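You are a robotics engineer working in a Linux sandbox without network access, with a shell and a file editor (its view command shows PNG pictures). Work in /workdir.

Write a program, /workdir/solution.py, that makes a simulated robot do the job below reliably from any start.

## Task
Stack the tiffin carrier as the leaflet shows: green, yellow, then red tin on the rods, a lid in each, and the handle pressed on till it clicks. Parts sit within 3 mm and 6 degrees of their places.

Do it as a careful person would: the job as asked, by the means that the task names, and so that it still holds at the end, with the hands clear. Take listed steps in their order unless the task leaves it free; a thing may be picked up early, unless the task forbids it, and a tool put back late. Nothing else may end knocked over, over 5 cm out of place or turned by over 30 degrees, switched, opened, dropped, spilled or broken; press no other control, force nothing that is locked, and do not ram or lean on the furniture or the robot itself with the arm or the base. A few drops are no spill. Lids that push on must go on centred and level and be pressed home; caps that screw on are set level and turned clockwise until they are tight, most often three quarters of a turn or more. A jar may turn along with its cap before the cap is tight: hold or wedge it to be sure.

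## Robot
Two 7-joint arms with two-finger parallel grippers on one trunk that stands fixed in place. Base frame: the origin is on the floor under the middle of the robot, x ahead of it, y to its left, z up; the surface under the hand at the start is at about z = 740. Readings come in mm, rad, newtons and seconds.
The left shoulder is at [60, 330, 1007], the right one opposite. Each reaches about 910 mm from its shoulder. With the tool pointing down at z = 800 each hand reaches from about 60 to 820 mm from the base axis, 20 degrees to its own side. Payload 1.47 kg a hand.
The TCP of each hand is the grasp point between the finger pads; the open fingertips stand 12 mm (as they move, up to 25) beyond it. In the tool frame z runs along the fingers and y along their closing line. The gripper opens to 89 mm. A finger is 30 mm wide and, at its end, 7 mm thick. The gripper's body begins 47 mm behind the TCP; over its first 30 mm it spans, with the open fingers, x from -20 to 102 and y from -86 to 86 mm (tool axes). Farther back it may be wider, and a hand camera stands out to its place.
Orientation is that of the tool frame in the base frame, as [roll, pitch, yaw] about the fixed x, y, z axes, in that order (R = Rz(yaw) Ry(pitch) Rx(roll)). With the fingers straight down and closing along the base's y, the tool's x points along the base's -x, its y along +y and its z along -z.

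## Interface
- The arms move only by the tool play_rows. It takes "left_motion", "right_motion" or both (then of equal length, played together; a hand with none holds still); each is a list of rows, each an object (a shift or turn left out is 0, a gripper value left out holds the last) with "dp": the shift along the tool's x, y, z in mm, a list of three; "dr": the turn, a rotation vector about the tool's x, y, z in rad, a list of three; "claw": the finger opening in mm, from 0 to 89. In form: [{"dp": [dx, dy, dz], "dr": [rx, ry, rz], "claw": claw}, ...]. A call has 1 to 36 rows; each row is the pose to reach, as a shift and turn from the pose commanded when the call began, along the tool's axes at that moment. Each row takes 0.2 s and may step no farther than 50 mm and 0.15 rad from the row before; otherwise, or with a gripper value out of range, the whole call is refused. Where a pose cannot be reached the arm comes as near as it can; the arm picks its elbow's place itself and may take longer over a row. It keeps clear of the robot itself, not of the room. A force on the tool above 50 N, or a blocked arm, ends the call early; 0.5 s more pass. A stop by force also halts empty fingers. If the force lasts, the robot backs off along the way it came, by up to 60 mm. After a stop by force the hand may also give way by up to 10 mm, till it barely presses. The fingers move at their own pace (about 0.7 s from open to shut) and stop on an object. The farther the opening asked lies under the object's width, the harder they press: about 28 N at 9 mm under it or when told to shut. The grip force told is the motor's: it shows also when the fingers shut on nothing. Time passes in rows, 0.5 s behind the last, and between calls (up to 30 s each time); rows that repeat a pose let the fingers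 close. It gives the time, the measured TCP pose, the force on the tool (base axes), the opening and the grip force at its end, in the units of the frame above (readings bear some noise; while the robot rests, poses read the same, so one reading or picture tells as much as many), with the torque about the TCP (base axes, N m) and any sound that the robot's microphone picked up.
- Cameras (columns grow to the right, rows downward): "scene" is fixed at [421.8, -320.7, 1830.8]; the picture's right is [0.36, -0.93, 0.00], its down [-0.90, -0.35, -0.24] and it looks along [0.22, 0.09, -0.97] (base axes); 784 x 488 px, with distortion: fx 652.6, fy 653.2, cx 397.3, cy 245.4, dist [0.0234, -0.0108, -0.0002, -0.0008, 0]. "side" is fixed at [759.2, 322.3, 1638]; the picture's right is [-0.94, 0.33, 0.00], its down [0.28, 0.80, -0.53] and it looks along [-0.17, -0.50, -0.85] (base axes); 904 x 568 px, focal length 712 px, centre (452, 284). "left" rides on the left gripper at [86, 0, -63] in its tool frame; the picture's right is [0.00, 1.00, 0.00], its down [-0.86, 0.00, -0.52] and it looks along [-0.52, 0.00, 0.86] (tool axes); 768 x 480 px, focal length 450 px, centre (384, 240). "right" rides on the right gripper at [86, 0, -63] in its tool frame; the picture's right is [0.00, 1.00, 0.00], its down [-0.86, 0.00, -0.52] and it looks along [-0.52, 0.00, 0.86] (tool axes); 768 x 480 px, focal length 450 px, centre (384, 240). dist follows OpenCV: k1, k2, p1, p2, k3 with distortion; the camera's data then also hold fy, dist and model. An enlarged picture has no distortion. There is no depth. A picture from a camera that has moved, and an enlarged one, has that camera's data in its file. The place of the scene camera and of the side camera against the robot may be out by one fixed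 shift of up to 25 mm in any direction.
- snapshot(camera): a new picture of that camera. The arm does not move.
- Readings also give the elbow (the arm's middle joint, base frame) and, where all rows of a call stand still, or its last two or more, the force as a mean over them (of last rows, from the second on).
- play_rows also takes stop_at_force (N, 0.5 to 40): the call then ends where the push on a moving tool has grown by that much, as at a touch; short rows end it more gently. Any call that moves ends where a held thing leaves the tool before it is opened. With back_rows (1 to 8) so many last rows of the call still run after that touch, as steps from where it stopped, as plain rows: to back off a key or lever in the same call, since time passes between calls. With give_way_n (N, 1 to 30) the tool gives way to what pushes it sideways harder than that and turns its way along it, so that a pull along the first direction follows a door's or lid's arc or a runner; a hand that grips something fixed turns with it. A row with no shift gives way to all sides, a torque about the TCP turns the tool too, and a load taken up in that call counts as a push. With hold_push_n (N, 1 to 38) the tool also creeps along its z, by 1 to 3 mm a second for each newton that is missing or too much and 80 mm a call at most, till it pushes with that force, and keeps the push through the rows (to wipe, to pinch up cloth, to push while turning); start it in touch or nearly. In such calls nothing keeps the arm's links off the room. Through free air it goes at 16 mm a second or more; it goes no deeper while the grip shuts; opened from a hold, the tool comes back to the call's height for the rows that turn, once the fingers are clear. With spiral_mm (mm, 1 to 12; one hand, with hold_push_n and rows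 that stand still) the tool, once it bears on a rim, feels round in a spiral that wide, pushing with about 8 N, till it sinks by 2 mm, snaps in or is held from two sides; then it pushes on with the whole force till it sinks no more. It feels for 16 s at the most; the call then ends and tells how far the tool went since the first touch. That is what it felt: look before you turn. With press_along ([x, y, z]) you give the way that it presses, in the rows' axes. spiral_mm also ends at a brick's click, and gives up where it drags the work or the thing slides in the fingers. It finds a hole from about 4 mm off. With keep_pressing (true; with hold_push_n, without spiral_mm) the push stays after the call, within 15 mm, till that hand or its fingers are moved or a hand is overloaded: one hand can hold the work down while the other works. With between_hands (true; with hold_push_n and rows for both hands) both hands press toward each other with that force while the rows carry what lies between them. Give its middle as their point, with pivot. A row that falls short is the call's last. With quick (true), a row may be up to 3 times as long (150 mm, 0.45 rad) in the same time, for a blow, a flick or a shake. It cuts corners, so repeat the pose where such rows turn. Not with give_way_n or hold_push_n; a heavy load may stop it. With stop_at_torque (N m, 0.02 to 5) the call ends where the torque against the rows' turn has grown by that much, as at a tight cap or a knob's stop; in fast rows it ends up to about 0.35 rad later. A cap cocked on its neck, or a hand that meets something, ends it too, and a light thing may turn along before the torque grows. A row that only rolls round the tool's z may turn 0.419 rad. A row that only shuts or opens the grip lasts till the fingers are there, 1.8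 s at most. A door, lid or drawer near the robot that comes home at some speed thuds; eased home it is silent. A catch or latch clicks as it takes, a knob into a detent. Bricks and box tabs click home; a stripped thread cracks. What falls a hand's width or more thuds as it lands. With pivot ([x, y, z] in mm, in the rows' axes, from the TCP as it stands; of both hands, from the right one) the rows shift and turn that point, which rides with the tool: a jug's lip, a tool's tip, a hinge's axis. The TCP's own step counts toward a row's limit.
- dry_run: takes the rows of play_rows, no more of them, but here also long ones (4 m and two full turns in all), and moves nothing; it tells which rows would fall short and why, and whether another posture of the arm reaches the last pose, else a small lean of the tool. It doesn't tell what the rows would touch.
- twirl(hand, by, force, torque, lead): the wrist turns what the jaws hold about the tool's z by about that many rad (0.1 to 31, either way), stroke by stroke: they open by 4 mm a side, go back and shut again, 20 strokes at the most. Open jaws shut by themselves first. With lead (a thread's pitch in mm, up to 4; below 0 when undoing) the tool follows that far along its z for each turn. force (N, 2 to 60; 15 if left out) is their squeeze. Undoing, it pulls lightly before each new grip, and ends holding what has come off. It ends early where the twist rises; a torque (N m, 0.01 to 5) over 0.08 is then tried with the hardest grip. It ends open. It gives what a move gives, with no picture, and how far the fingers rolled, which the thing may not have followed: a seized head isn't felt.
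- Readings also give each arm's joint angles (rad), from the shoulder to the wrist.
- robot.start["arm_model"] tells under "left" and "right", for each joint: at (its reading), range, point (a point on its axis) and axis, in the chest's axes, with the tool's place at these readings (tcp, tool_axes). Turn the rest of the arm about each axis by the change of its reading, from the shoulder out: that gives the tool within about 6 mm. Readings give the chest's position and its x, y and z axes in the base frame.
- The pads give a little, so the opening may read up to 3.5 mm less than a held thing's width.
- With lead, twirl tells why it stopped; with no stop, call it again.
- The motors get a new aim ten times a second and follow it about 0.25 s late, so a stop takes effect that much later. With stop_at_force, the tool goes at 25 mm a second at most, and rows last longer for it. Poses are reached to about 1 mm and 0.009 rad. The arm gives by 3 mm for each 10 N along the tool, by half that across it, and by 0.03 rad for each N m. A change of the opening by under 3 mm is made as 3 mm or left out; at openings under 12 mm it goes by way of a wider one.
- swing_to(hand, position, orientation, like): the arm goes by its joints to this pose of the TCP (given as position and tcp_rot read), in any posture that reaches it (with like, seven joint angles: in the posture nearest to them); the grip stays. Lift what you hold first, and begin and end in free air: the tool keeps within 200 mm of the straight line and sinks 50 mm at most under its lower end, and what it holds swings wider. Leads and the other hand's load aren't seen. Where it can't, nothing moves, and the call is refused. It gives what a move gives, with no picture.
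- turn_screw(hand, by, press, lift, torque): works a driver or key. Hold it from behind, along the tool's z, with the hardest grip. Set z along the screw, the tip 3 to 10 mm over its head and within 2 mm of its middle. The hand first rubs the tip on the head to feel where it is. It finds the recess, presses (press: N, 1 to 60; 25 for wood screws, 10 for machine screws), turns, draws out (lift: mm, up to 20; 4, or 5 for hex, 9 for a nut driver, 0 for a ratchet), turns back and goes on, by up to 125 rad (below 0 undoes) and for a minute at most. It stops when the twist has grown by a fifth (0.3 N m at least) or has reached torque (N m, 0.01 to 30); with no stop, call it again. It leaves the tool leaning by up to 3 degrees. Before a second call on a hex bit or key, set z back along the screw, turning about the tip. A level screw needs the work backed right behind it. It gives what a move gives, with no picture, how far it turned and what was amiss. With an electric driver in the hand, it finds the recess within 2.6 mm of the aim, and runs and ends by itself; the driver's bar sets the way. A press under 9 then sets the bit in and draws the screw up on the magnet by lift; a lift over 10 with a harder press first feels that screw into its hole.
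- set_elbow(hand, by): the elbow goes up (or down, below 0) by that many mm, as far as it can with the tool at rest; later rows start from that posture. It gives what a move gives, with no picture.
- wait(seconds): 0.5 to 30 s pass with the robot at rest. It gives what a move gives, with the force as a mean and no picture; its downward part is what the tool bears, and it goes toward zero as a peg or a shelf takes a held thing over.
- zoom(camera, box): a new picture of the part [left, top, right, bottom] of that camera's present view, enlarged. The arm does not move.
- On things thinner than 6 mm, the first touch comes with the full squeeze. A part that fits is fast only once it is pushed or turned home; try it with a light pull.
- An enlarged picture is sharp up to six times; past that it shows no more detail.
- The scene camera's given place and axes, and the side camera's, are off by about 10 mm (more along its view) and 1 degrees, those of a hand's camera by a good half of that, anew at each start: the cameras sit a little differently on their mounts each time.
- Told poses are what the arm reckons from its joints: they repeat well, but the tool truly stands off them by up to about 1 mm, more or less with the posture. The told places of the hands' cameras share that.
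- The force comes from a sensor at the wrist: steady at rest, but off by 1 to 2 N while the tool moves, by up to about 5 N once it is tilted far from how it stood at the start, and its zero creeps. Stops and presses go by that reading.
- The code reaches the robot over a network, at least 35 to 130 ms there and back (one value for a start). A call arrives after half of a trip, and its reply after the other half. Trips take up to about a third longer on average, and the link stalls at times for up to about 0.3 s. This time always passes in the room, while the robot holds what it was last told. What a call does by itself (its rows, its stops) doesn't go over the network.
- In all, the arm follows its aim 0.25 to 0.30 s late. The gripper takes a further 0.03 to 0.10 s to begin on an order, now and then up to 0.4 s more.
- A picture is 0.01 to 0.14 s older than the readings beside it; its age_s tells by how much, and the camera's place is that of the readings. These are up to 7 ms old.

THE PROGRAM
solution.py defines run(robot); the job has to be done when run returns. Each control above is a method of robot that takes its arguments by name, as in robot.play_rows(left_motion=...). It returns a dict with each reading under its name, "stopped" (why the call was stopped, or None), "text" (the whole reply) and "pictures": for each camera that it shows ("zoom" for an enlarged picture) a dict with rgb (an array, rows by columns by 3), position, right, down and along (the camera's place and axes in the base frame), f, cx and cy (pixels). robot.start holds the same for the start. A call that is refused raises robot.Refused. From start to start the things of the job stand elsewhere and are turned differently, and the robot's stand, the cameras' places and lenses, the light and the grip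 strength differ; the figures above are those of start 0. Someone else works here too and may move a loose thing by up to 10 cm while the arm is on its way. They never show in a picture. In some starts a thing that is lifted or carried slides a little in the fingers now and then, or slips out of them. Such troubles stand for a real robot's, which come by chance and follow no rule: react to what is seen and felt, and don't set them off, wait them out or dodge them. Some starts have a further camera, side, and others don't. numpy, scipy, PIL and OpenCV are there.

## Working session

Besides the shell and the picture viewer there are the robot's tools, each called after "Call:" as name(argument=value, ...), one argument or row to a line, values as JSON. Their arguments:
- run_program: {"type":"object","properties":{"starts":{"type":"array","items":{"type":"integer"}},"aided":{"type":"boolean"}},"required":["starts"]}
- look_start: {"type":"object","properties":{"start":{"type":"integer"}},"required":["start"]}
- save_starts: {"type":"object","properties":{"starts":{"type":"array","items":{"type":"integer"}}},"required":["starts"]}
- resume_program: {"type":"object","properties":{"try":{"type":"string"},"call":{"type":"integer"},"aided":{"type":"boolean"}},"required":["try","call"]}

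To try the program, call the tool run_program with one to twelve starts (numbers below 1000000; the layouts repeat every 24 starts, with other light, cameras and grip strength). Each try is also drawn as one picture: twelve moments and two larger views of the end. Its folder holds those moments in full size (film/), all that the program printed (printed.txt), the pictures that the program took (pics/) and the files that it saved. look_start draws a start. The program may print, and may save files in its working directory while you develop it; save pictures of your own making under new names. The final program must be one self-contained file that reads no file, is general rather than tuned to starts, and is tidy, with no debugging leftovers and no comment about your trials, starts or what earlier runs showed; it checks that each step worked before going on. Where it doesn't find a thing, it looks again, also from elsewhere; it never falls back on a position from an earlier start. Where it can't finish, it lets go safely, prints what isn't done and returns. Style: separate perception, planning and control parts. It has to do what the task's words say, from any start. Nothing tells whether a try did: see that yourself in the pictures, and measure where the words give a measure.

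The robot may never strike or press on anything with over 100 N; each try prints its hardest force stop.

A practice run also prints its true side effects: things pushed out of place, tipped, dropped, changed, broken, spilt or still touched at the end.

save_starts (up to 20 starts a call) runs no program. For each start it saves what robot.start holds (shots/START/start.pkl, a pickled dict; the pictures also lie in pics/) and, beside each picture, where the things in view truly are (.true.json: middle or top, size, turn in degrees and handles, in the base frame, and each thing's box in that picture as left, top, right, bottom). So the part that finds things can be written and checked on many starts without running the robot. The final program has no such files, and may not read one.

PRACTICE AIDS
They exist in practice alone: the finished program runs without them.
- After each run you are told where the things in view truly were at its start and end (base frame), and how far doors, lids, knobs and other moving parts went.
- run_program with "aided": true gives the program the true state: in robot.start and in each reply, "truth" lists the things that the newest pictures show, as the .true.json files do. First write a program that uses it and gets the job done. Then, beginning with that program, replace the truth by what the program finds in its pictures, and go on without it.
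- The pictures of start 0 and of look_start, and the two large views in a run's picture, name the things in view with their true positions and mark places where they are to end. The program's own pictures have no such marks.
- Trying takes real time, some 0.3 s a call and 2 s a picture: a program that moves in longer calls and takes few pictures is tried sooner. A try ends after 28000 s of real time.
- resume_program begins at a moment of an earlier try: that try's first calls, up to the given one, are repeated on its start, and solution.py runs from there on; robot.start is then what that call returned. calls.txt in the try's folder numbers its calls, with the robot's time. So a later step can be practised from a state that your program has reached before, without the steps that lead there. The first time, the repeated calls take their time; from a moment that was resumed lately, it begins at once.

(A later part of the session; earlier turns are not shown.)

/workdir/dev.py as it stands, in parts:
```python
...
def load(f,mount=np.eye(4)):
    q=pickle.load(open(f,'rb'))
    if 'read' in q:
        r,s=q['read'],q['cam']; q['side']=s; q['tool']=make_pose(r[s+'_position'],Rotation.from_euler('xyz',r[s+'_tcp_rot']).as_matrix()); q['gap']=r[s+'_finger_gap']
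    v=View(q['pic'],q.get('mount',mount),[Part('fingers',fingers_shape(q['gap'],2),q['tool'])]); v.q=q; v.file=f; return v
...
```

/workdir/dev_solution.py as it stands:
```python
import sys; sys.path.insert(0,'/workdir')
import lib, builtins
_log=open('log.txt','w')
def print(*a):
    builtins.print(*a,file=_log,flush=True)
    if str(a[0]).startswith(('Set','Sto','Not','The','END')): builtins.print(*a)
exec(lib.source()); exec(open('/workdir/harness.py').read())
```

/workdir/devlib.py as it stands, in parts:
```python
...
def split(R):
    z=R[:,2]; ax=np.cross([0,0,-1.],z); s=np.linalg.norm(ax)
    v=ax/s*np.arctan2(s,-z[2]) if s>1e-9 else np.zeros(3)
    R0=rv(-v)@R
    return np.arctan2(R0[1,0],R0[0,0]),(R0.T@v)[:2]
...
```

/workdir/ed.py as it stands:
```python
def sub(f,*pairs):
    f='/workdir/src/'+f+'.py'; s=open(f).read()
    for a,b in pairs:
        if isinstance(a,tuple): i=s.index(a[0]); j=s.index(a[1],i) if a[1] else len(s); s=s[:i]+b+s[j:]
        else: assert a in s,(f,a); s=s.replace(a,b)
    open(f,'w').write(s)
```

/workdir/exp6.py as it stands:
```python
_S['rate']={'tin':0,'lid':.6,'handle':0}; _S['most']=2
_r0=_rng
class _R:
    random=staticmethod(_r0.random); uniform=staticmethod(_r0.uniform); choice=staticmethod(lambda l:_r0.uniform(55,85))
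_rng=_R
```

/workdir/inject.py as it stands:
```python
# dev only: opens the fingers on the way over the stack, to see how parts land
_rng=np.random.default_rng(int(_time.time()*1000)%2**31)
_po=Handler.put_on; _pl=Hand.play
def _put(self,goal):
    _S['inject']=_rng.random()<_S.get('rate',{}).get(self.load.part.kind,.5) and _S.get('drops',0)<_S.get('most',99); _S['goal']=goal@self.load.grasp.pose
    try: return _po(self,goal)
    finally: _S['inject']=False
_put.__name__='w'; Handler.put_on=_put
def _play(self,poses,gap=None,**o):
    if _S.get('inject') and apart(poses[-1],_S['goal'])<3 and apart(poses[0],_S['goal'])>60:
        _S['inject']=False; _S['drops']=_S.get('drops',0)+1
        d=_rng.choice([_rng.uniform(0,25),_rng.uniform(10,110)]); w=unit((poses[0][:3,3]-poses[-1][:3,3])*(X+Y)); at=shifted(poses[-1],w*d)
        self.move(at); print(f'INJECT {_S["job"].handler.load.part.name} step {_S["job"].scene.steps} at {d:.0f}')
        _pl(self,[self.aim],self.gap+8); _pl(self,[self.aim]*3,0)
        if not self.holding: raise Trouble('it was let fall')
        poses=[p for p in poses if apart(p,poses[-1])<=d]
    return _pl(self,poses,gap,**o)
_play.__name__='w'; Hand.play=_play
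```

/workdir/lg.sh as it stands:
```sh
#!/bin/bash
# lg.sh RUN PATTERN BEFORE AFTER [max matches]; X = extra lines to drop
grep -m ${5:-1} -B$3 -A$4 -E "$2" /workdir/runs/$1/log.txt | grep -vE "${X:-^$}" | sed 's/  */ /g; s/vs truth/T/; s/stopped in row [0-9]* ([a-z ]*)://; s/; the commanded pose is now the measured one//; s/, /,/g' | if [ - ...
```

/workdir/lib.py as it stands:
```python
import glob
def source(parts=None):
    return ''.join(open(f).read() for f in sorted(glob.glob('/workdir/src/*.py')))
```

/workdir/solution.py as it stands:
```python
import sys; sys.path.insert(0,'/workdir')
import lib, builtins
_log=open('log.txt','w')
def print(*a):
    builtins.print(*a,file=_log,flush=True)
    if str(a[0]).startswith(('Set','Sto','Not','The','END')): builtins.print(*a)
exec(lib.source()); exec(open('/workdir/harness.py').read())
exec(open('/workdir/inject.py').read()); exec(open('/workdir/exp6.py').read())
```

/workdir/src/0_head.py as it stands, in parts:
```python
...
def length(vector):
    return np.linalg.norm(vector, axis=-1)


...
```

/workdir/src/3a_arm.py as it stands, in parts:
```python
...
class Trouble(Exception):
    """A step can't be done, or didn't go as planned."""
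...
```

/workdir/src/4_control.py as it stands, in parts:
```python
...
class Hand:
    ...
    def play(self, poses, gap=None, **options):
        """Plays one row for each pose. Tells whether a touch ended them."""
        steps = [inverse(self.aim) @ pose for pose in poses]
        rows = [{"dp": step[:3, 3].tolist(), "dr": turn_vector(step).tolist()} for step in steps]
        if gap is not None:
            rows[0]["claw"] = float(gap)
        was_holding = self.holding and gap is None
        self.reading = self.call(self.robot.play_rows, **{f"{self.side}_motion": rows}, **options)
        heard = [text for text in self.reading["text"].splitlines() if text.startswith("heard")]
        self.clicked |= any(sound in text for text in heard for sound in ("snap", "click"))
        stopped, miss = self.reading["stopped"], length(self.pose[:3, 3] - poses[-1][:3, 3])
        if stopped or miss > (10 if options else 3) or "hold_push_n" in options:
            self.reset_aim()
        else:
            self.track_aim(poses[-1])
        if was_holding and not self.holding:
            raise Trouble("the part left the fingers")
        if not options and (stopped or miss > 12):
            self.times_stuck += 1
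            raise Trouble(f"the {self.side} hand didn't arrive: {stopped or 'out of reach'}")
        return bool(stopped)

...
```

```bash
cd /workdir; d=$(ls runs | tail -1); Q=1 W=150 X="measure_stack" ./lg.sh $d PICK 0 26 | sed 's/ F \[[^]]*\]//'; sed -i "s/'lid':.7/'lid':.6/; s/\['most'\]=6/['most']=2/" exp6.py; (cat dev_solution.py; echo "exec(open('/workdir/inject.py').read()); exec(open('/workdir/exp6.py').read())") > solution.py
```

```text
PICK step 5 left lid [446. 28. 757.] cost 0.0
 459.4 r park.travel.move [299.3,-370.2,1019.0] gap 60.1 q [0.0,-0.9,-0.1,2.6,-0.1,1.4,-0.1] 
 463.1 l pick.travel.move [381.9,11.1,963.8] gap 88.8 q [-0.4,-1.0,1.4,2.5,0.2,0.6,1.1] 
 465.0 l pick.travel [381.7,10.6,963.9] gap 88.8 q [0.2,-0.2,0.9,2.4,-0.9,0.9,2.0] ['left hand out of reach,approached as far as the 
 467.4 l pick.move [382.2,10.4,767.5] gap 88.8 q [0.3,0.5,0.8,2.4,-1.6,1.2,2.6] 
LOOK 003_pick 
 FIT measure_part lid 0.86 moved [ 0.9 -2.6 -0.9 -0.2 0.6 0. ] 
 469.0 l pick.move [396.0,11.4,767.7] gap 88.8 q [0.3,0.5,0.8,2.3,-1.6,1.2,2.6] 
 475.0 l pick.feel [437.7,22.8,767.6] gap 88.8 q [0.2,0.5,0.7,2.3,-1.7,1.1,2.5] 
 476.0 l pick.grip [437.5,22.8,767.7] gap 88.8 q [0.2,0.5,0.7,2.3,-1.7,1.1,2.5] 
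 477.6 l set_down.carry.move [436.7,22.9,830.2] gap 88.8 q [0.2,0.3,0.8,2.3,-1.5,1.0,2.4] 
 480.6 l set_down.carry.move [403.4,91.7,868.2] gap 88.8 q [-0.2,-0.0,0.8,2.4,0.0,0.8,0.9] 
 482.6 l set_down.move [408.6,92.9,850.8] gap 0.0 q [-0.3,0.3,0.8,2.1,0.1,1.1,0.8]  the held thing left the tool 
Setback: the part left the fingers.
 484.4 l travel.rise.move [408.0,92.8,964.4] gap 0.0 q [-0.4,0.1,0.8,2.0,0.2,1.4,0.7] 
 487.6 l park.travel.move [299.8,369.7,1019.9] gap 0.0 q [-0.5,-0.9,0.2,2.6,0.2,1.4,-0.3] 
 488.5 l use.park.travel [299.9,369.8,1019.9] gap 0.0 q [-0.5,-0.9,0.2,2.6,0.2,1.4,-0.3] ['left hand out of reach,approached as far a
 492.1 r look_at.travel.move [522.8,-84.9,1059.4] gap 60.1 q [0.3,0.2,0.2,1.6,-0.0,1.4,0.0] 
LOOK 004_check_stack 
```

Call:
run_program(
  starts=[87,100,115,96,104,117],
  aided=true,
)

```text
start 87: the program ran to its end; ended at 580 s after 271 calls; force stops 0; side effects: none; picture: runs/051_start87/film.png
truly, at the start (base frame, mm): tiffin frame middle [525.0, -87.0, 827.0], turned 35.0 degrees; green tin middle [502.0, -301.0, 764.0], turned 131.0 degrees; tin lid middle [738.0, 333.0, 748.0], turned -103.0 degrees; yellow tin middle [568.0, 140.0, 764.0], turned 100.0 degrees; tin lid middle [687.0, -267.0, 748.0], turned -178.0 degrees; red tin middle [595.0, -489.0, 764.0], turned 16.0 degrees; tin lid middle [729.0, 127.0, 748.0], turned -70.0 degrees; tiffin handle middle [680.0, -54.0, 750.0], turned -111.0 degrees
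truly, at the end (base frame, mm): tiffin frame middle [527.0, -86.0, 827.0], turned 34.0 degrees; green tin middle [528.0, -87.0, 769.0], turned -146.0 degrees; tin lid middle [527.0, -85.0, 886.0], turned 179.0 degrees; yellow tin middle [527.0, -85.0, 819.0], turned 35.0 degrees; tin lid middle [528.0, -86.0, 786.0], turned -174.0 degrees; red tin middle [527.0, -85.0, 869.0], turned 35.0 degrees; tin lid middle [527.0, -85.0, 836.0], turned -164.0 degrees; tiffin handle middle [527.0, -86.0, 920.0], turned -146.0 degrees
Setback: the yellow tin has moved.
The carrier is stacked and its handle has clicked.
END clock 580.0 looks 54 cpu 48

start 100: the program ran to its end; ended at 698 s after 322 calls; force stops 0; side effects: tin lid was dropped, not set down; tin lid was dropped, not set down; picture: runs/051_start100/film.png
truly, at the start (base frame, mm): tiffin frame middle [661.0, -184.0, 827.0], turned 8.0 degrees; green tin middle [530.0, -364.0, 764.0], turned -86.0 degrees; tin lid middle [599.0, 184.0, 748.0], turned -88.0 degrees; yellow tin middle [421.0, 34.0, 764.0], turned -115.0 degrees; tin lid middle [465.0, -162.0, 748.0], turned 74.0 degrees; red tin middle [540.0, -559.0, 764.0], turned -1.0 degrees; tin lid middle [697.0, 17.0, 748.0], turned 13.0 degrees; tiffin handle middle [788.0, -153.0, 764.0], turned -99.0 degrees
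truly, at the end (base frame, mm): tiffin frame middle [662.0, -184.0, 827.0], turned 8.0 degrees; green tin middle [663.0, -185.0, 769.0], turned 8.0 degrees; tin lid middle [663.0, -184.0, 886.0], turned 82.0 degrees; yellow tin middle [663.0, -185.0, 819.0], turned -172.0 degrees; tin lid middle [663.0, -184.0, 786.0], turned 81.0 degrees; red tin middle [663.0, -183.0, 869.0], turned 8.0 degrees; tin lid middle [663.0, -185.0, 836.0], turned 66.0 degrees; tiffin handle middle [662.0, -184.0, 920.0], turned -173.0 degrees
Setback: the green tin has moved.
Setback: it was let fall.
Setback: the fingers missed the lid.
Setback: it was let fall.
The carrier is stacked and its handle has clicked.
END clock 698.3 looks 66 cpu 70

start 115: the program ran to its end; ended at 680 s after 312 calls; force stops 0; side effects: tin lid was dropped, not set down; tin lid was dropped, not set down; picture: runs/051_start115/film.png
truly, at the start (base frame, mm): tiffin frame middle [640.0, -103.0, 827.0], turned 148.0 degrees; green tin middle [564.0, -297.0, 764.0], turned -45.0 degrees; tin lid middle [779.0, 262.0, 748.0], turned 128.0 degrees; yellow tin middle [380.0, 70.0, 764.0], turned 128.0 degrees; tin lid middle [757.0, -322.0, 748.0], turned 152.0 degrees; red tin middle [688.0, -530.0, 764.0], turned -76.0 degrees; tin lid middle [712.0, 71.0, 748.0], turned 57.0 degrees; tiffin handle middle [800.0, -110.0, 764.0], turned -92.0 degrees
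truly, at the end (base frame, mm): tiffin frame middle [640.0, -104.0, 827.0], turned 147.0 degrees; green tin middle [642.0, -104.0, 769.0], turned -33.0 degrees; tin lid middle [642.0, -105.0, 886.0], turned -149.0 degrees; yellow tin middle [640.0, -105.0, 819.0], turned -33.0 degrees; tin lid middle [642.0, -105.0, 786.0], turned 119.0 degrees; red tin middle [641.0, -105.0, 869.0], turned -33.0 degrees; tin lid middle [641.0, -105.0, 836.0], turned -49.0 degrees; tiffin handle middle [640.0, -104.0, 920.0], turned -33.0 degrees
Setback: it was let fall.
Setback: it was let fall.
The carrier is stacked and its handle has clicked.
END clock 680.4 looks 59 cpu 54

start 96: the program ran to its end; ended at 611 s after 294 calls; force stops 0; side effects: none; picture: runs/051_start96/film.png
truly, at the start (base frame, mm): tiffin frame middle [567.0, -147.0, 827.0], turned 6.0 degrees; green tin middle [442.0, -379.0, 764.0], turned 65.0 degrees; tin lid middle [669.0, 89.0, 748.0], turned -75.0 degrees; yellow tin middle [529.0, 29.0, 764.0], turned 85.0 degrees; tin lid middle [701.0, -405.0, 748.0], turned -1.0 degrees; red tin middle [830.0, -571.0, 764.0], turned 104.0 degrees; tin lid middle [747.0, -100.0, 748.0], turned -110.0 degrees; tiffin handle middle [739.0, -223.0, 750.0], turned -169.0 degrees
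truly, at the end (base frame, mm): tiffin frame middle [578.0, -160.0, 827.0], turned 8.0 degrees; green tin middle [578.0, -159.0, 769.0], turned 8.0 degrees; tin lid middle [579.0, -160.0, 886.0], turned -108.0 degrees; yellow tin middle [578.0, -159.0, 819.0], turned 8.0 degrees; tin lid middle [579.0, -158.0, 786.0], turned 36.0 degrees; red tin middle [578.0, -160.0, 869.0], turned -172.0 degrees; tin lid middle [578.0, -159.0, 836.0], turned -8.0 degrees; tiffin handle middle [578.0, -160.0, 920.0], turned -172.0 degrees
Setback: the part left the fingers.
Setback: it was let fall.
Setback: the left hand didn't arrive: stopped in row 1 (left hand): the held thing left the tool; the commanded pose is now the measured one.
Setback: the part left the fingers.
Setback: the part left the fingers.
The carrier is stacked and its handle has clicked.
END clock 610.8 looks 61 cpu 64

start 104: the program ran to its end; ended at 677 s after 311 calls; force stops 0; side effects: tin lid was dropped, not set down; tin lid was dropped, not set down; picture: runs/051_start104/film.png
truly, at the start (base frame, mm): tiffin frame middle [623.0, -68.0, 827.0], turned -173.0 degrees; green tin middle [447.0, -150.0, 764.0], turned -61.0 degrees; tin lid middle [682.0, 382.0, 748.0], turned -46.0 degrees; yellow tin middle [480.0, 155.0, 764.0], turned 114.0 degrees; tin lid middle [660.0, -445.0, 748.0], turned 33.0 degrees; red tin middle [467.0, -460.0, 764.0], turned 95.0 degrees; tin lid middle [707.0, 111.0, 748.0], turned -168.0 degrees; tiffin handle middle [765.0, -71.0, 750.0], turned 77.0 degrees
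truly, at the end (base frame, mm): tiffin frame middle [623.0, -67.0, 827.0], turned -173.0 degrees; green tin middle [623.0, -67.0, 769.0], turned 7.0 degrees; tin lid middle [624.0, -68.0, 886.0], turned -126.0 degrees; yellow tin middle [624.0, -67.0, 819.0], turned 8.0 degrees; tin lid middle [624.0, -67.0, 786.0], turned 101.0 degrees; red tin middle [623.0, -68.0, 869.0], turned -173.0 degrees; tin lid middle [624.0, -66.0, 836.0], turned 99.0 degrees; tiffin handle middle [623.0, -67.0, 920.0], turned 7.0 degrees
Setback: it was let fall.
Setback: it was let fall.
The carrier is stacked and its handle has clicked.
END clock 677.5 looks 59 cpu 61

start 117: the program ran to its end; ended at 994 s after 409 calls; force stops 0; side effects: tin lid was dropped, not set down; picture: runs/051_start117/film.png
truly, at the start (base frame, mm): tiffin frame middle [574.0, -1.0, 827.0], turned 79.0 degrees; green tin middle [488.0, -229.0, 764.0], turned -6.0 degrees; tin lid middle [694.0, 331.0, 748.0], turned 5.0 degrees; yellow tin middle [525.0, 202.0, 764.0], turned 144.0 degrees; tin lid middle [783.0, -269.0, 748.0], turned 84.0 degrees; red tin middle [616.0, -410.0, 764.0], turned -175.0 degrees; tin lid middle [730.0, 86.0, 748.0], turned 83.0 degrees; tiffin handle middle [742.0, -97.0, 750.0], turned -89.0 degrees
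truly, at the end (base frame, mm): tiffin frame middle [574.0, 0.0, 827.0], turned 79.0 degrees; green tin middle [576.0, 0.0, 769.0], turned 79.0 degrees; tin lid middle [574.0, 0.0, 886.0], turned -59.0 degrees; yellow tin middle [574.0, 0.0, 819.0], turned -101.0 degrees; tin lid middle [574.0, 1.0, 836.0], turned -117.0 degrees; red tin middle [574.0, 1.0, 869.0], turned -101.0 degrees; tin lid middle [576.0, -1.0, 786.0], turned 93.0 degrees; tiffin handle middle [574.0, 0.0, 920.0], turned -101.0 degrees
Setback: the green tin has moved.
Setback: it was let fall.
Setback: the lid has moved.
Setback: the lid has moved.
Setback: it was let fall.
The carrier is stacked and its handle has clicked.
END clock 994.4 looks 93 cpu 170
```

```bash
cd /workdir; python -c "import lib;open('solution.py','w').write(lib.source())"; python - <<'E'
from dev import *
last=None
for f in sorted(glob.glob('runs/051_start96/*.pkl')):
    q=pickle.load(open(f,'rb')); t=[t['centre'] for t in q['truth'] or [] if t['name']=='tiffin frame']
    if t and (last is None or length(np.array(t[0])-last)>2): print(f[-20:],t); last=np.array(t[0])
E
grep -E "PICK|Setb|INJ|LOOK" runs/051_start96/log.txt | awk '/^LOOK/{printf "%s ", substr($2,1,7); next}{print substr($0,1,60)}' | head -24; echo; grep -E "PICK|Setb|INJ|LOOK|measure_part" runs/051_start117/log.txt | sed 's/  */ /g' | awk '/^LOOK/{printf "%s ", substr($2,1,7); next}{print substr($0,1,130)}' | sed -n '/INJ/,$p' | head -34
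```

```text
art96/001_survey.pkl [[567.0, -147.0, 827.0]]
/010_check_stack.pkl [[567.0, -144.0, 827.0]]
/030_check_stack.pkl [[577.0, -160.0, 827.0]]
001_sur 002_sur 003_sur 004_sur 005_che 006_loc PICK step 0 right green tin [ 442. -379.  740.] cost 0.0
007_pic 008_lin 009_lin Setback: the part left the fingers.
010_che 011_loc PICK step 1 right lid [ 701. -406.  740.] cost 0.0
012_pic 013_lin 014_lin 015_che 016_loc PICK step 2 right yellow tin [529.  29. 740.] cost 0.0
017_pic 018_lin 019_lin 020_che 021_loc PICK step 3 right lid [ 747. -100.  740.] cost 0.5
022_pic INJECT lid step 3 at 66
Setback: it was let fall.
023_che 024_loc PICK step 3 left lid [518. -21. 756.] cost 0.0
025_pic Setback: the left hand didn't arrive: stopped in row 1 (left
026_che 027_loc 028_loc PICK step 3 right lid [502. -76. 756.] cost 0.0
029_pic 030_che 031_loc PICK step 3 right lid [394.  80. 740.] cost 0.0
032_pic 033_lin 034_lin 035_che 036_loc PICK step 4 right red tin [ 830. -572.  740.] cost 2.3
037_pic Setback: the part left the fingers.
038_che 039_loc PICK step 4 right red tin [ 684. -375.  740.] cost 0.0
040_pic 041_lin 042_lin 043_che 044_loc PICK step 5 right lid [669.  88. 740.] cost 1.0
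045_pic Setback: the part left the fingers.
046_che 047_sur 048_loc PICK step 5 right lid [672.  84. 740.] cost 1.0
049_pic 050_lin 051_lin 052_che 053_loc PICK step 6 right handle [ 743. -247.  746.] cost 0.0
054_pic 055_che 056_loc PICK step 6 right handle [ 606. -408.  740.] cost 0.0
057_pic 058_lin 059_lin 060_che 061_che 
INJECT lid step 1 at 82
Setback: it was let fall.
017_che 018_sur 019_sur 020_sur 021_sur 022_loc PICK step 1 left lid [731. 87. 741.] cost 0.0
023_pic  FIT measure_part lid 0.89 moved [ 0. -0.4 -0.3 0.4 -0. 0. ] vs truth [1.2 0.6 0.8] yaw 0.0 tilt 0.2/0
024_che 025_sur 026_sur 027_sur 028_loc PICK step 1 right lid [380. -94. 740.] cost 0.0
029_pic  FIT measure_part lid 0.75 moved [ 0.1 -0.5 0.7 0.2 -1.5 -0. ] vs truth [0.6 0.9 0.9] yaw 0.0 tilt 0.4/0
030_lin 031_lin 032_che 033_che 034_loc PICK step 2 left yellow tin [527. 202. 741.] cost 0.0
035_pic  FIT measure_part yellow tin 0.89 moved [-0.3 -0.2 -1. -0.2 -0.3 0.1] vs truth [ 1.4 -0.1 -0.3] yaw 0.2 tilt 0.8/0
036_che 037_che 038_loc PICK step 2 right yellow tin [379. 87. 740.] cost 0.0
039_pic  FIT measure_part yellow tin 0.89 moved [ 1.1 -1.6 -1.5 -0.1 -1.1 -0.4] vs truth [ 1. -0.9 -1. ] yaw -0.6 tilt 0.8/0
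040_lin 041_lin 042_che 043_loc PICK step 3 right lid [475. -35. 740.] cost 0.0
044_pic  FIT measure_part lid 0.00 moved [0. 0. 0. 0. 0. 0.] vs truth [0.7 1.7 0.5] yaw 0.0 tilt 1.4/0
Setback: the lid has moved.
045_che 046_loc PICK step 3 right lid [474. -35. 740.] cost 0.0
047_pic  FIT measure_part lid 0.00 moved [0. 0. 0. 0. 0. 0.] vs truth [0.4 1.6 0.3] yaw 0.0 tilt 1.3/0
Setback: the lid has moved.
048_che 049_loc PICK step 3 right lid [475. -36. 740.] cost 1.7
050_pic  FIT measure_part lid 0.77 moved [-0.8 -0.2 0.3 1.1 -1. -0. ] vs truth [-0.2 0.9 0.8] yaw 0.0 tilt 0.3/0
INJECT lid step 3 at 62
Setback: it was let fall.
051_che 052_loc 053_sur 054_sur 055_sur 056_sur 057_loc PICK step 3 left lid [369. -40. 759.] cost 0.0
058_pic  FIT measure_part lid 0.89 moved [-0.2 -1.6 -1.2 0.1 0. 0. ] 
059_che 060_loc 061_sur 062_loc PICK step 3 right lid [387. 40. 741.] cost 0.0
063_pic  FIT measure_part lid 0.81 moved [-0.3 -0.6 -0.1 1.3 -0.9 -0. ] vs truth [0.1 1.1 0.7] yaw 0.0 tilt 0.2/0
064_lin 065_lin 066_che 067_che 068_loc PICK step 4 right red tin [ 616. -410. 740.] cost 0.0
069_pic  FIT measure_part red tin 0.90 moved [ 0.1 0.9 -1. 1. -1.6 -0.5] vs truth [ 0.2 0.5 -1.3] yaw -0.3 tilt 0.9/0
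070_lin 071_lin 072_che 073_loc PICK step 5 left lid [695. 333. 740.] cost 0.0
074_pic  FIT measure_part lid 0.89 moved [-0.2 -0.2 0.2 -0.4 -0. -0. ] vs truth [0.6 1.3 0.8] yaw 0.0 tilt 0.0/0
075_che 076_loc PICK step 5 right lid [379. 86. 740.] cost 0.0
077_pic  FIT measure_part lid 0.82 moved [-0.6 -0.6 -0.1 1.6 -1.1 -0. ] vs truth [-0.1 0.5 0.5] yaw 0.0 tilt 0.1/0
078_lin 079_lin 080_che 081_che 082_loc PICK step 6 right handle [767. -96. 751.] cost 0.0
083_pic  FIT measure_part handle 0.90 moved [-1.7 -0. 1.3 0.1 -0.3 0.1] vs truth [-0.9 0.4 -0.1] yaw -0.0 tilt 96.5/96
084_che 085_che 086_loc PICK step 6 right handle [ 606. -228. 740.] cost 0.0
087_pic  FIT measure_part handle 0.91 moved [-0.6 -0.3 0.6 0.1 -0.5 -0.2] vs truth [0.1 0.8 0.3] yaw -0.0 tilt 0.2/0
```

```bash
cd /workdir; W=140 X="measure_stack" ./lg.sh 051_start96 "LOOK 025" 0 8;  W=140 X="measure_stack" ./lg.sh 051_start96 "LOOK 029" 3 14
```

```text
LOOK 025_pick 
 FIT measure_part lid 0.90 moved [-0.4 0.4 0.2 0.3 0.1 0. ] T [-0.6 -0. 0. ] yaw 0.0 tilt 179.5/180
 230.0 l pick.move [531.0,30.8,767.7] F [0.4,-0.4,0.4] gap 88.8 
 236.0 l pick.feel [520.0,-10.2,768.1] F [0.3,-0.2,2.0] gap 88.8 
 238.6 l pick.grip [519.0,-10.7,768.8] F [0.4,-0.4,0.3] gap 0.0  the held thing left the tool 
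Setback: the left hand didn't arrive:  the held thing left the tool.
 241.5 l travel.rise.move [520.2,-9.8,965.0] F [-0.4,0.0,-0.5] gap 0.0 
 246.7 l travel.untwist.move [540.4,330.1,1020.1] F [-0.3,0.1,-0.2] gap 0.0 
 248.1 l park.travel.untwist [540.4,330.1,1020.1] F [-0.5,0.2,-0.5] gap 0.0 
PICK step 3 right lid [502. -76. 756.] cost 0.0
 276.4 r pick.travel.move [444.4,-42.5,964.2] F [0.3,1.3,0.4] gap 88.8 
 278.8 r pick.move [444.6,-42.4,767.7] F [0.1,1.2,0.4] gap 88.8 
LOOK 029_pick 
 FIT measure_part lid 0.89 moved [ 0.1 0.1 -0.1 0. 0.4 0. ] 
 280.1 r pick.move [456.8,-49.3,767.9] F [-0.1,1.2,0.3] gap 88.8 
 286.1 r pick.feel [493.1,-69.7,768.1] F [-1.1,3.1,2.4] gap 89.2 
 287.0 r pick.grip [493.2,-69.8,768.6] F [-2.2,2.0,3.6] gap 88.4 
 289.1 r set_down.carry.move [493.2,-70.2,898.4] F [0.2,1.3,-0.1] gap 88.0 
 292.8 r set_down.carry.move [404.9,81.7,935.7] F [-0.2,0.2,-0.6] gap 88.0 
 296.0 r set_down.move [415.8,79.8,830.3] F [0.2,-0.2,-1.3] gap 88.0 
 300.5 r set_down.feel [416.2,79.2,801.1] F [0.0,-0.3,-1.1] gap 88.0  TOUCH 
 301.2 r set_down.let_go.release [415.6,79.0,801.1] F [-0.4,-0.3,-1.4] gap 88.0 
 302.0 r let_go.release.grip [415.3,79.1,801.3] F [0.3,-0.3,-0.8] gap 88.8 
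 303.9 r let_go.release.move [470.4,71.4,801.2] F [0.2,-0.3,-0.7] gap 88.8 
 305.3 r release.rise.move [471.4,71.2,846.3] F [0.3,-0.2,-1.0] gap 88.8 
 307.1 r release.rise.move [470.4,71.0,964.2] F [0.4,-0.3,-1.4] gap 88.8 
 310.9 r look_at.travel.move [571.1,-156.5,1060.2] F [-0.1,0.4,0.3] gap 60.1 
```

```bash
cd /workdir; cat > e1.py <<'E'
from ed import sub
sub('3a_arm',('50 * DEGREE, 102 * DEGREE','57 * DEGREE, 107 * DEGREE'))
sub('3b_plan',('CHORD_LEAN, 7, 7)','CHORD_LEAN, 7, 8)'))
sub('4_control',
('        if was_holding and not self.holding:\n','        if (was_holding and not self.holding) or "left the tool" in (stopped or ""):\n'),
('''Grips the part, after a last look from right above it.''','Grips the part, after a last look from close by, in which the stack may hide it.'),
('''        if seen.match < GOOD_MATCH:
            raise Trouble(f"the {part.name} has moved")''','''        if 0 < seen.match < GOOD_MATCH:
            raise Trouble(f"the {part.name} has moved")'''))
E
python e1.py; python lint.py; cut -c1-200 runs/043_start118/printed.txt; ls runs/043_start118/pics | grep png | sed 's/.png//; s/_right/r/; s/_left/l/' | tr '\n' ' '; grep -l "force on the tool\|fingers m" runs/0{21,32,33,34,35,40,41,43}_*/printed.txt
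```

```text
unused ['run']
undefined []
local unused hides {'_eye'}
1797 lines
Setback: the part left the fingers.
Setback: the part left the fingers.
The carrier is stacked and its handle has clicked.
000l 000r 000_scene 000_side 008l 011l 015r 018r 020r 023r 027r 037r 042r 052r 055r 059r 072r 076r 085r 088r 091r 102r 106r 115r 118r 124l 135r 138r 140r 143r 154r 158r 167r 169r 173r 182r 185r 194r 197l 201l 217r 219r 223r 232r 236r 244r 246r 250r 259r 262r 265r 273r 277r 284r 291r runs/021_start24/printed.txt
runs/021_start27/printed.txt
runs/035_start36350/printed.txt
runs/043_start112/printed.txt
```

```bash
cd /workdir; tail -22 runs/043_start118/calls.txt | sed 's/play_rows//' | tr '\n' ';'; cat > solution.py <<'E'
def run(robot):
    r=robot.start
    print(r.get('stopped'),[l[:160] for l in r['text'].split('\n') if not l.startswith(('left_','right_','chest','clock','truth'))],r.get('right_position'),r.get('right_finger_gap'))
    r=robot.wait(seconds=0.5); print([l for l in r['text'].split('\n') if 'so far' in l])
E
```

```text
228 497.5 s ;229 502.1 s ;230 504.2 s ;231 506.4 s ;232 506.5 s snapshot;233 508.1 s ;234 510.2 s ;235 510.3 s snapshot;236 511.9 s ;237 516.1 s ;238 517.0 s ;239 518.0 s ;240 519.7 s ;241 523.7 s ;242 523.8 s snapshot;243 526.2 s ;244 529.4 s ;245 531.7 s ;246 539.3 s ;247 541.3 s ;248 541.4 s snapshot;249 545.4 s ;
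```

Call:
resume_program(
  try="043_start118",
  call=237,
)

```text
start 118: the program ran to its end; ended at 517 s after 1 calls; force stops 1, the hardest at 50 N; side effects: tiffin handle is still touched; picture: runs/052_start118/film.png
truly, at the start (base frame, mm): tiffin frame middle [516.0, -110.0, 827.0], turned -82.0 degrees; green tin middle [424.0, -304.0, 764.0], turned -161.0 degrees; tin lid middle [722.0, 268.0, 748.0], turned -166.0 degrees; yellow tin middle [529.0, 74.0, 764.0], turned -126.0 degrees; tin lid middle [618.0, -320.0, 748.0], turned -78.0 degrees; red tin middle [672.0, -557.0, 764.0], turned -172.0 degrees; tin lid middle [755.0, 106.0, 748.0], turned -81.0 degrees; tiffin handle middle [716.0, -78.0, 750.0], turned -121.0 degrees
truly, at the end (base frame, mm): tiffin frame middle [515.0, -109.0, 827.0], turned -81.0 degrees; green tin middle [515.0, -108.0, 769.0], turned -81.0 degrees; tin lid middle [515.0, -108.0, 886.0], turned 122.0 degrees; yellow tin middle [514.0, -108.0, 819.0], turned -81.0 degrees; tin lid middle [516.0, -108.0, 786.0], turned -8.0 degrees; red tin middle [515.0, -108.0, 869.0], turned -81.0 degrees; tin lid middle [514.0, -109.0, 836.0], turned -58.0 degrees; tiffin handle middle [515.0, -108.0, 921.0], turned -81.0 degrees; leaflet middle [941.0, -82.0, 873.0], turned -93.0 degrees
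None ["right joints allow a turn about the tool's z of: [4.363, -2.443]", 'stops so far: 1, the hardest at 50 N'] [515.2, -108.2, 946.4] 15.5
['stops so far: 1, the hardest at 50 N']
```

```bash
cd /workdir; python - <<'E'
import glob
L=[l.split() for l in open('runs/043_start118/calls.txt') if l[0].isdigit()]
P=iter([f.split('/')[-1][:5] for f in sorted(glob.glob('runs/043_start118/pics/*.png'))][4:]); t=0; o=''
for l in L:
    o+= f" [{l[0]}={next(P)}]" if l[3]=='snapshot' else f" {float(l[1])-t:.1f}"+('' if l[3]=='play_rows' else l[3][:3]); t=float(l[1])
print(o)
E
```

```text
 4.3 4.3 1.0set 4.7 4.6 [6=008_l] 4.5 [8=011_l] 5.6 3.6 [11=015_r] 4.4 [13=018_r] 4.8 [15=020_r] 3.1 [17=023_r] 3.1 2.0 [20=027_r] 1.4 4.1 1.0 1.8 4.2 2.1 2.2 [28=037_r] 1.5 5.9 [31=042_r] 1.5 8.4 0.8 1.1 1.6 2.0 4.1 [39=052_r] 3.2 [41=055_r] 3.0 2.4 [44=059_r] 1.4 4.5 1.2 1.3 1.8 2.8 2.1 2.0 2.3 [54=072_r] 1.6 8.0 [57=076_r] 1.6 3.8 0.9 1.0 1.7 2.0 2.9 [65=085_r] 2.8 [67=088_r] 3.3 2.1 [70=091_r] 1.4 4.0 1.4 1.8 2.3 2.0 2.1 2.2 [79=102_r] 1.5 5.9 [82=106_r] 1.5 7.9 0.8 1.1 1.6 1.7 4.0 [90=115_r] 3.1 [92=118_r] 7.4 1.2set 4.7 2.2 [97=124_l] 1.4 4.3 1.2 1.3 1.7 2.7 2.1 3.4 3.5 [107=135_r] 4.9 [109=138_r] 4.0 [111=140_r] 3.3 2.3 [114=143_r] 1.4 4.5 1.2 1.3 1.8 2.2 1.8 2.1 2.2 [124=154_r] 1.6 7.8 [127=158_r] 1.5 3.7 0.9 1.0 1.7 1.6 2.9 [135=167_r] 4.6 [137=169_r] 4.3 2.1 [140=173_r] 1.4 4.0 1.3 1.7 4.7 2.0 2.3 [148=182_r] 1.6 5.8 [151=185_r] 1.5 6.9 0.9 1.0 1.7 1.4 4.1 [159=194_r] 3.8 3.8 [162=197_l] 3.4 2.3 [165=201_l] 1.4 4.6 1.2 1.3 1.7 3.8 1.2 5.1 0.8 1.1 1.6 2.2 3.3 3.5 [180=217_r] 3.8 [182=219_r] 3.5 2.3 [185=223_r] 1.4 4.3 1.5 1.2 1.7 2.6 2.1 2.3 [194=232_r] 1.7 4.6 [197=236_r] 1.6 3.9 0.9 1.0 1.7 1.2 1.8 [205=244_r] 2.9 [207=246_r] 10.7 2.2 [210=250_r] 1.4 4.4 1.2 1.3 1.7 3.3 2.1 2.6 [219=259_r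] 7.2 [221=262_r] 5.0 2.0 [224=265_r] 1.5 4.0 1.1 1.7 4.6 2.1 2.2 [232=273_r] 1.6 2.1 [235=277_r] 1.6 4.2 0.9 1.0 1.7 4.0 [242=284_r] 2.4 3.2 2.3 7.6 2.0 [248=291_r] 4.0
```

Call:
resume_program(
  try="043_start118",
  call=210,
)

```text
start 118: the program ran to its end; ended at 458 s after 1 calls; force stops 1, the hardest at 50 N; side effects: none; picture: runs/053_start118/film.png
truly, at the start (base frame, mm): tiffin frame middle [516.0, -110.0, 827.0], turned -82.0 degrees; green tin middle [424.0, -304.0, 764.0], turned -161.0 degrees; tin lid middle [722.0, 268.0, 748.0], turned -166.0 degrees; yellow tin middle [529.0, 74.0, 764.0], turned -126.0 degrees; tin lid middle [618.0, -320.0, 748.0], turned -78.0 degrees; red tin middle [672.0, -557.0, 764.0], turned -172.0 degrees; tin lid middle [755.0, 106.0, 748.0], turned -81.0 degrees; tiffin handle middle [716.0, -78.0, 750.0], turned -121.0 degrees
truly, at the end (base frame, mm): tiffin frame middle [515.0, -109.0, 827.0], turned -81.0 degrees; green tin middle [515.0, -108.0, 769.0], turned -81.0 degrees; tin lid middle [515.0, -108.0, 886.0], turned 122.0 degrees; yellow tin middle [514.0, -108.0, 819.0], turned -81.0 degrees; tin lid middle [516.0, -108.0, 786.0], turned -8.0 degrees; red tin middle [515.0, -108.0, 869.0], turned -81.0 degrees; tin lid middle [514.0, -109.0, 836.0], turned -58.0 degrees; tiffin handle middle [716.0, -78.0, 750.0], turned -121.0 degrees; leaflet middle [941.0, -82.0, 873.0], turned -93.0 degrees
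None ['taken'] [699.2, -66.8, 800.7] 23.7
['stops so far: 1, the hardest at 50 N']
```

Call:
resume_program(
  try="043_start118",
  call=104,
)

```text
start 118: the program ran to its end; ended at 233 s after 1 calls; force stops 0; side effects: none; picture: runs/054_start118/film.png
truly, at the start (base frame, mm): tiffin frame middle [516.0, -110.0, 827.0], turned -82.0 degrees; green tin middle [424.0, -304.0, 764.0], turned -161.0 degrees; tin lid middle [722.0, 268.0, 748.0], turned -166.0 degrees; yellow tin middle [529.0, 74.0, 764.0], turned -126.0 degrees; tin lid middle [618.0, -320.0, 748.0], turned -78.0 degrees; red tin middle [672.0, -557.0, 764.0], turned -172.0 degrees; tin lid middle [755.0, 106.0, 748.0], turned -81.0 degrees; tiffin handle middle [716.0, -78.0, 750.0], turned -121.0 degrees
truly, at the end (base frame, mm): tiffin frame middle [515.0, -109.0, 827.0], turned -81.0 degrees; green tin middle [515.0, -109.0, 769.0], turned -81.0 degrees; tin lid middle [722.0, 268.0, 748.0], turned -166.0 degrees; yellow tin middle [515.0, -109.0, 819.0], turned -81.0 degrees; tin lid middle [516.0, -109.0, 786.0], turned -9.0 degrees; red tin middle [672.0, -557.0, 764.0], turned -172.0 degrees; tin lid middle [536.0, 94.0, 748.0], turned -101.0 degrees; tiffin handle middle [716.0, -78.0, 750.0], turned -121.0 degrees
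None ["left joints allow a turn about the tool's z of: [2.967, -2.967]"] [299.7, -370.1, 1019.5] 60.1
[]
```

Call:
resume_program(
  try="043_start118",
  call=180,
)

```text
start 118: the program ran to its end; ended at 397 s after 1 calls; force stops 0; side effects: none; picture: runs/055_start118/film.png
truly, at the start (base frame, mm): tiffin frame middle [516.0, -110.0, 827.0], turned -82.0 degrees; green tin middle [424.0, -304.0, 764.0], turned -161.0 degrees; tin lid middle [722.0, 268.0, 748.0], turned -166.0 degrees; yellow tin middle [529.0, 74.0, 764.0], turned -126.0 degrees; tin lid middle [618.0, -320.0, 748.0], turned -78.0 degrees; red tin middle [672.0, -557.0, 764.0], turned -172.0 degrees; tin lid middle [755.0, 106.0, 748.0], turned -81.0 degrees; tiffin handle middle [716.0, -78.0, 750.0], turned -121.0 degrees
truly, at the end (base frame, mm): tiffin frame middle [515.0, -109.0, 827.0], turned -81.0 degrees; green tin middle [515.0, -109.0, 769.0], turned -81.0 degrees; tin lid middle [380.0, 84.0, 748.0], turned 156.0 degrees; yellow tin middle [515.0, -108.0, 819.0], turned -81.0 degrees; tin lid middle [516.0, -109.0, 786.0], turned -9.0 degrees; red tin middle [515.0, -108.0, 869.0], turned -81.0 degrees; tin lid middle [515.0, -108.0, 836.0], turned -62.0 degrees; tiffin handle middle [716.0, -78.0, 750.0], turned -121.0 degrees
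None ['taken'] [512.9, -108.0, 1059.0] 60.1
[]
```

Call:
resume_program(
  try="043_start118",
  call=187,
)

```text
start 118: the program ran to its end; ended at 412 s after 1 calls; force stops 0; side effects: tin lid is still touched; picture: runs/056_start118/film.png
truly, at the start (base frame, mm): tiffin frame middle [516.0, -110.0, 827.0], turned -82.0 degrees; green tin middle [424.0, -304.0, 764.0], turned -161.0 degrees; tin lid middle [722.0, 268.0, 748.0], turned -166.0 degrees; yellow tin middle [529.0, 74.0, 764.0], turned -126.0 degrees; tin lid middle [618.0, -320.0, 748.0], turned -78.0 degrees; red tin middle [672.0, -557.0, 764.0], turned -172.0 degrees; tin lid middle [755.0, 106.0, 748.0], turned -81.0 degrees; tiffin handle middle [716.0, -78.0, 750.0], turned -121.0 degrees
truly, at the end (base frame, mm): tiffin frame middle [515.0, -109.0, 827.0], turned -81.0 degrees; green tin middle [515.0, -109.0, 769.0], turned -81.0 degrees; tin lid middle [380.0, 84.0, 748.0], turned 156.0 degrees; yellow tin middle [515.0, -108.0, 819.0], turned -81.0 degrees; tin lid middle [516.0, -109.0, 786.0], turned -9.0 degrees; red tin middle [515.0, -108.0, 869.0], turned -81.0 degrees; tin lid middle [515.0, -108.0, 836.0], turned -62.0 degrees; tiffin handle middle [716.0, -78.0, 750.0], turned -121.0 degrees
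stopped in row 18 (right hand): the force on the tool changed by as much as was asked; the commanded pose now lies on the row's line, as far along as the tool got ["right joints allow a turn about the tool's z of: [3.84, -3.665]", "stopped in row 18 (right hand): the force on the tool changed by as much as was asked; the commanded pose now lies on the row's line, as far along as the tool g"] [381.9, 86.1, 768.1] 32.1
[]
```

```bash
cd /workdir; python -c "import lib;open('solution.py','w').write(lib.source())"; cp solution.py cand_057.py; wc -l solution.py; python -c "import solution"; python lint.py 2>&1 | tail
```

```text
1796 solution.py
unused ['run']
undefined []
local unused hides {'_eye'}
1797 lines
```

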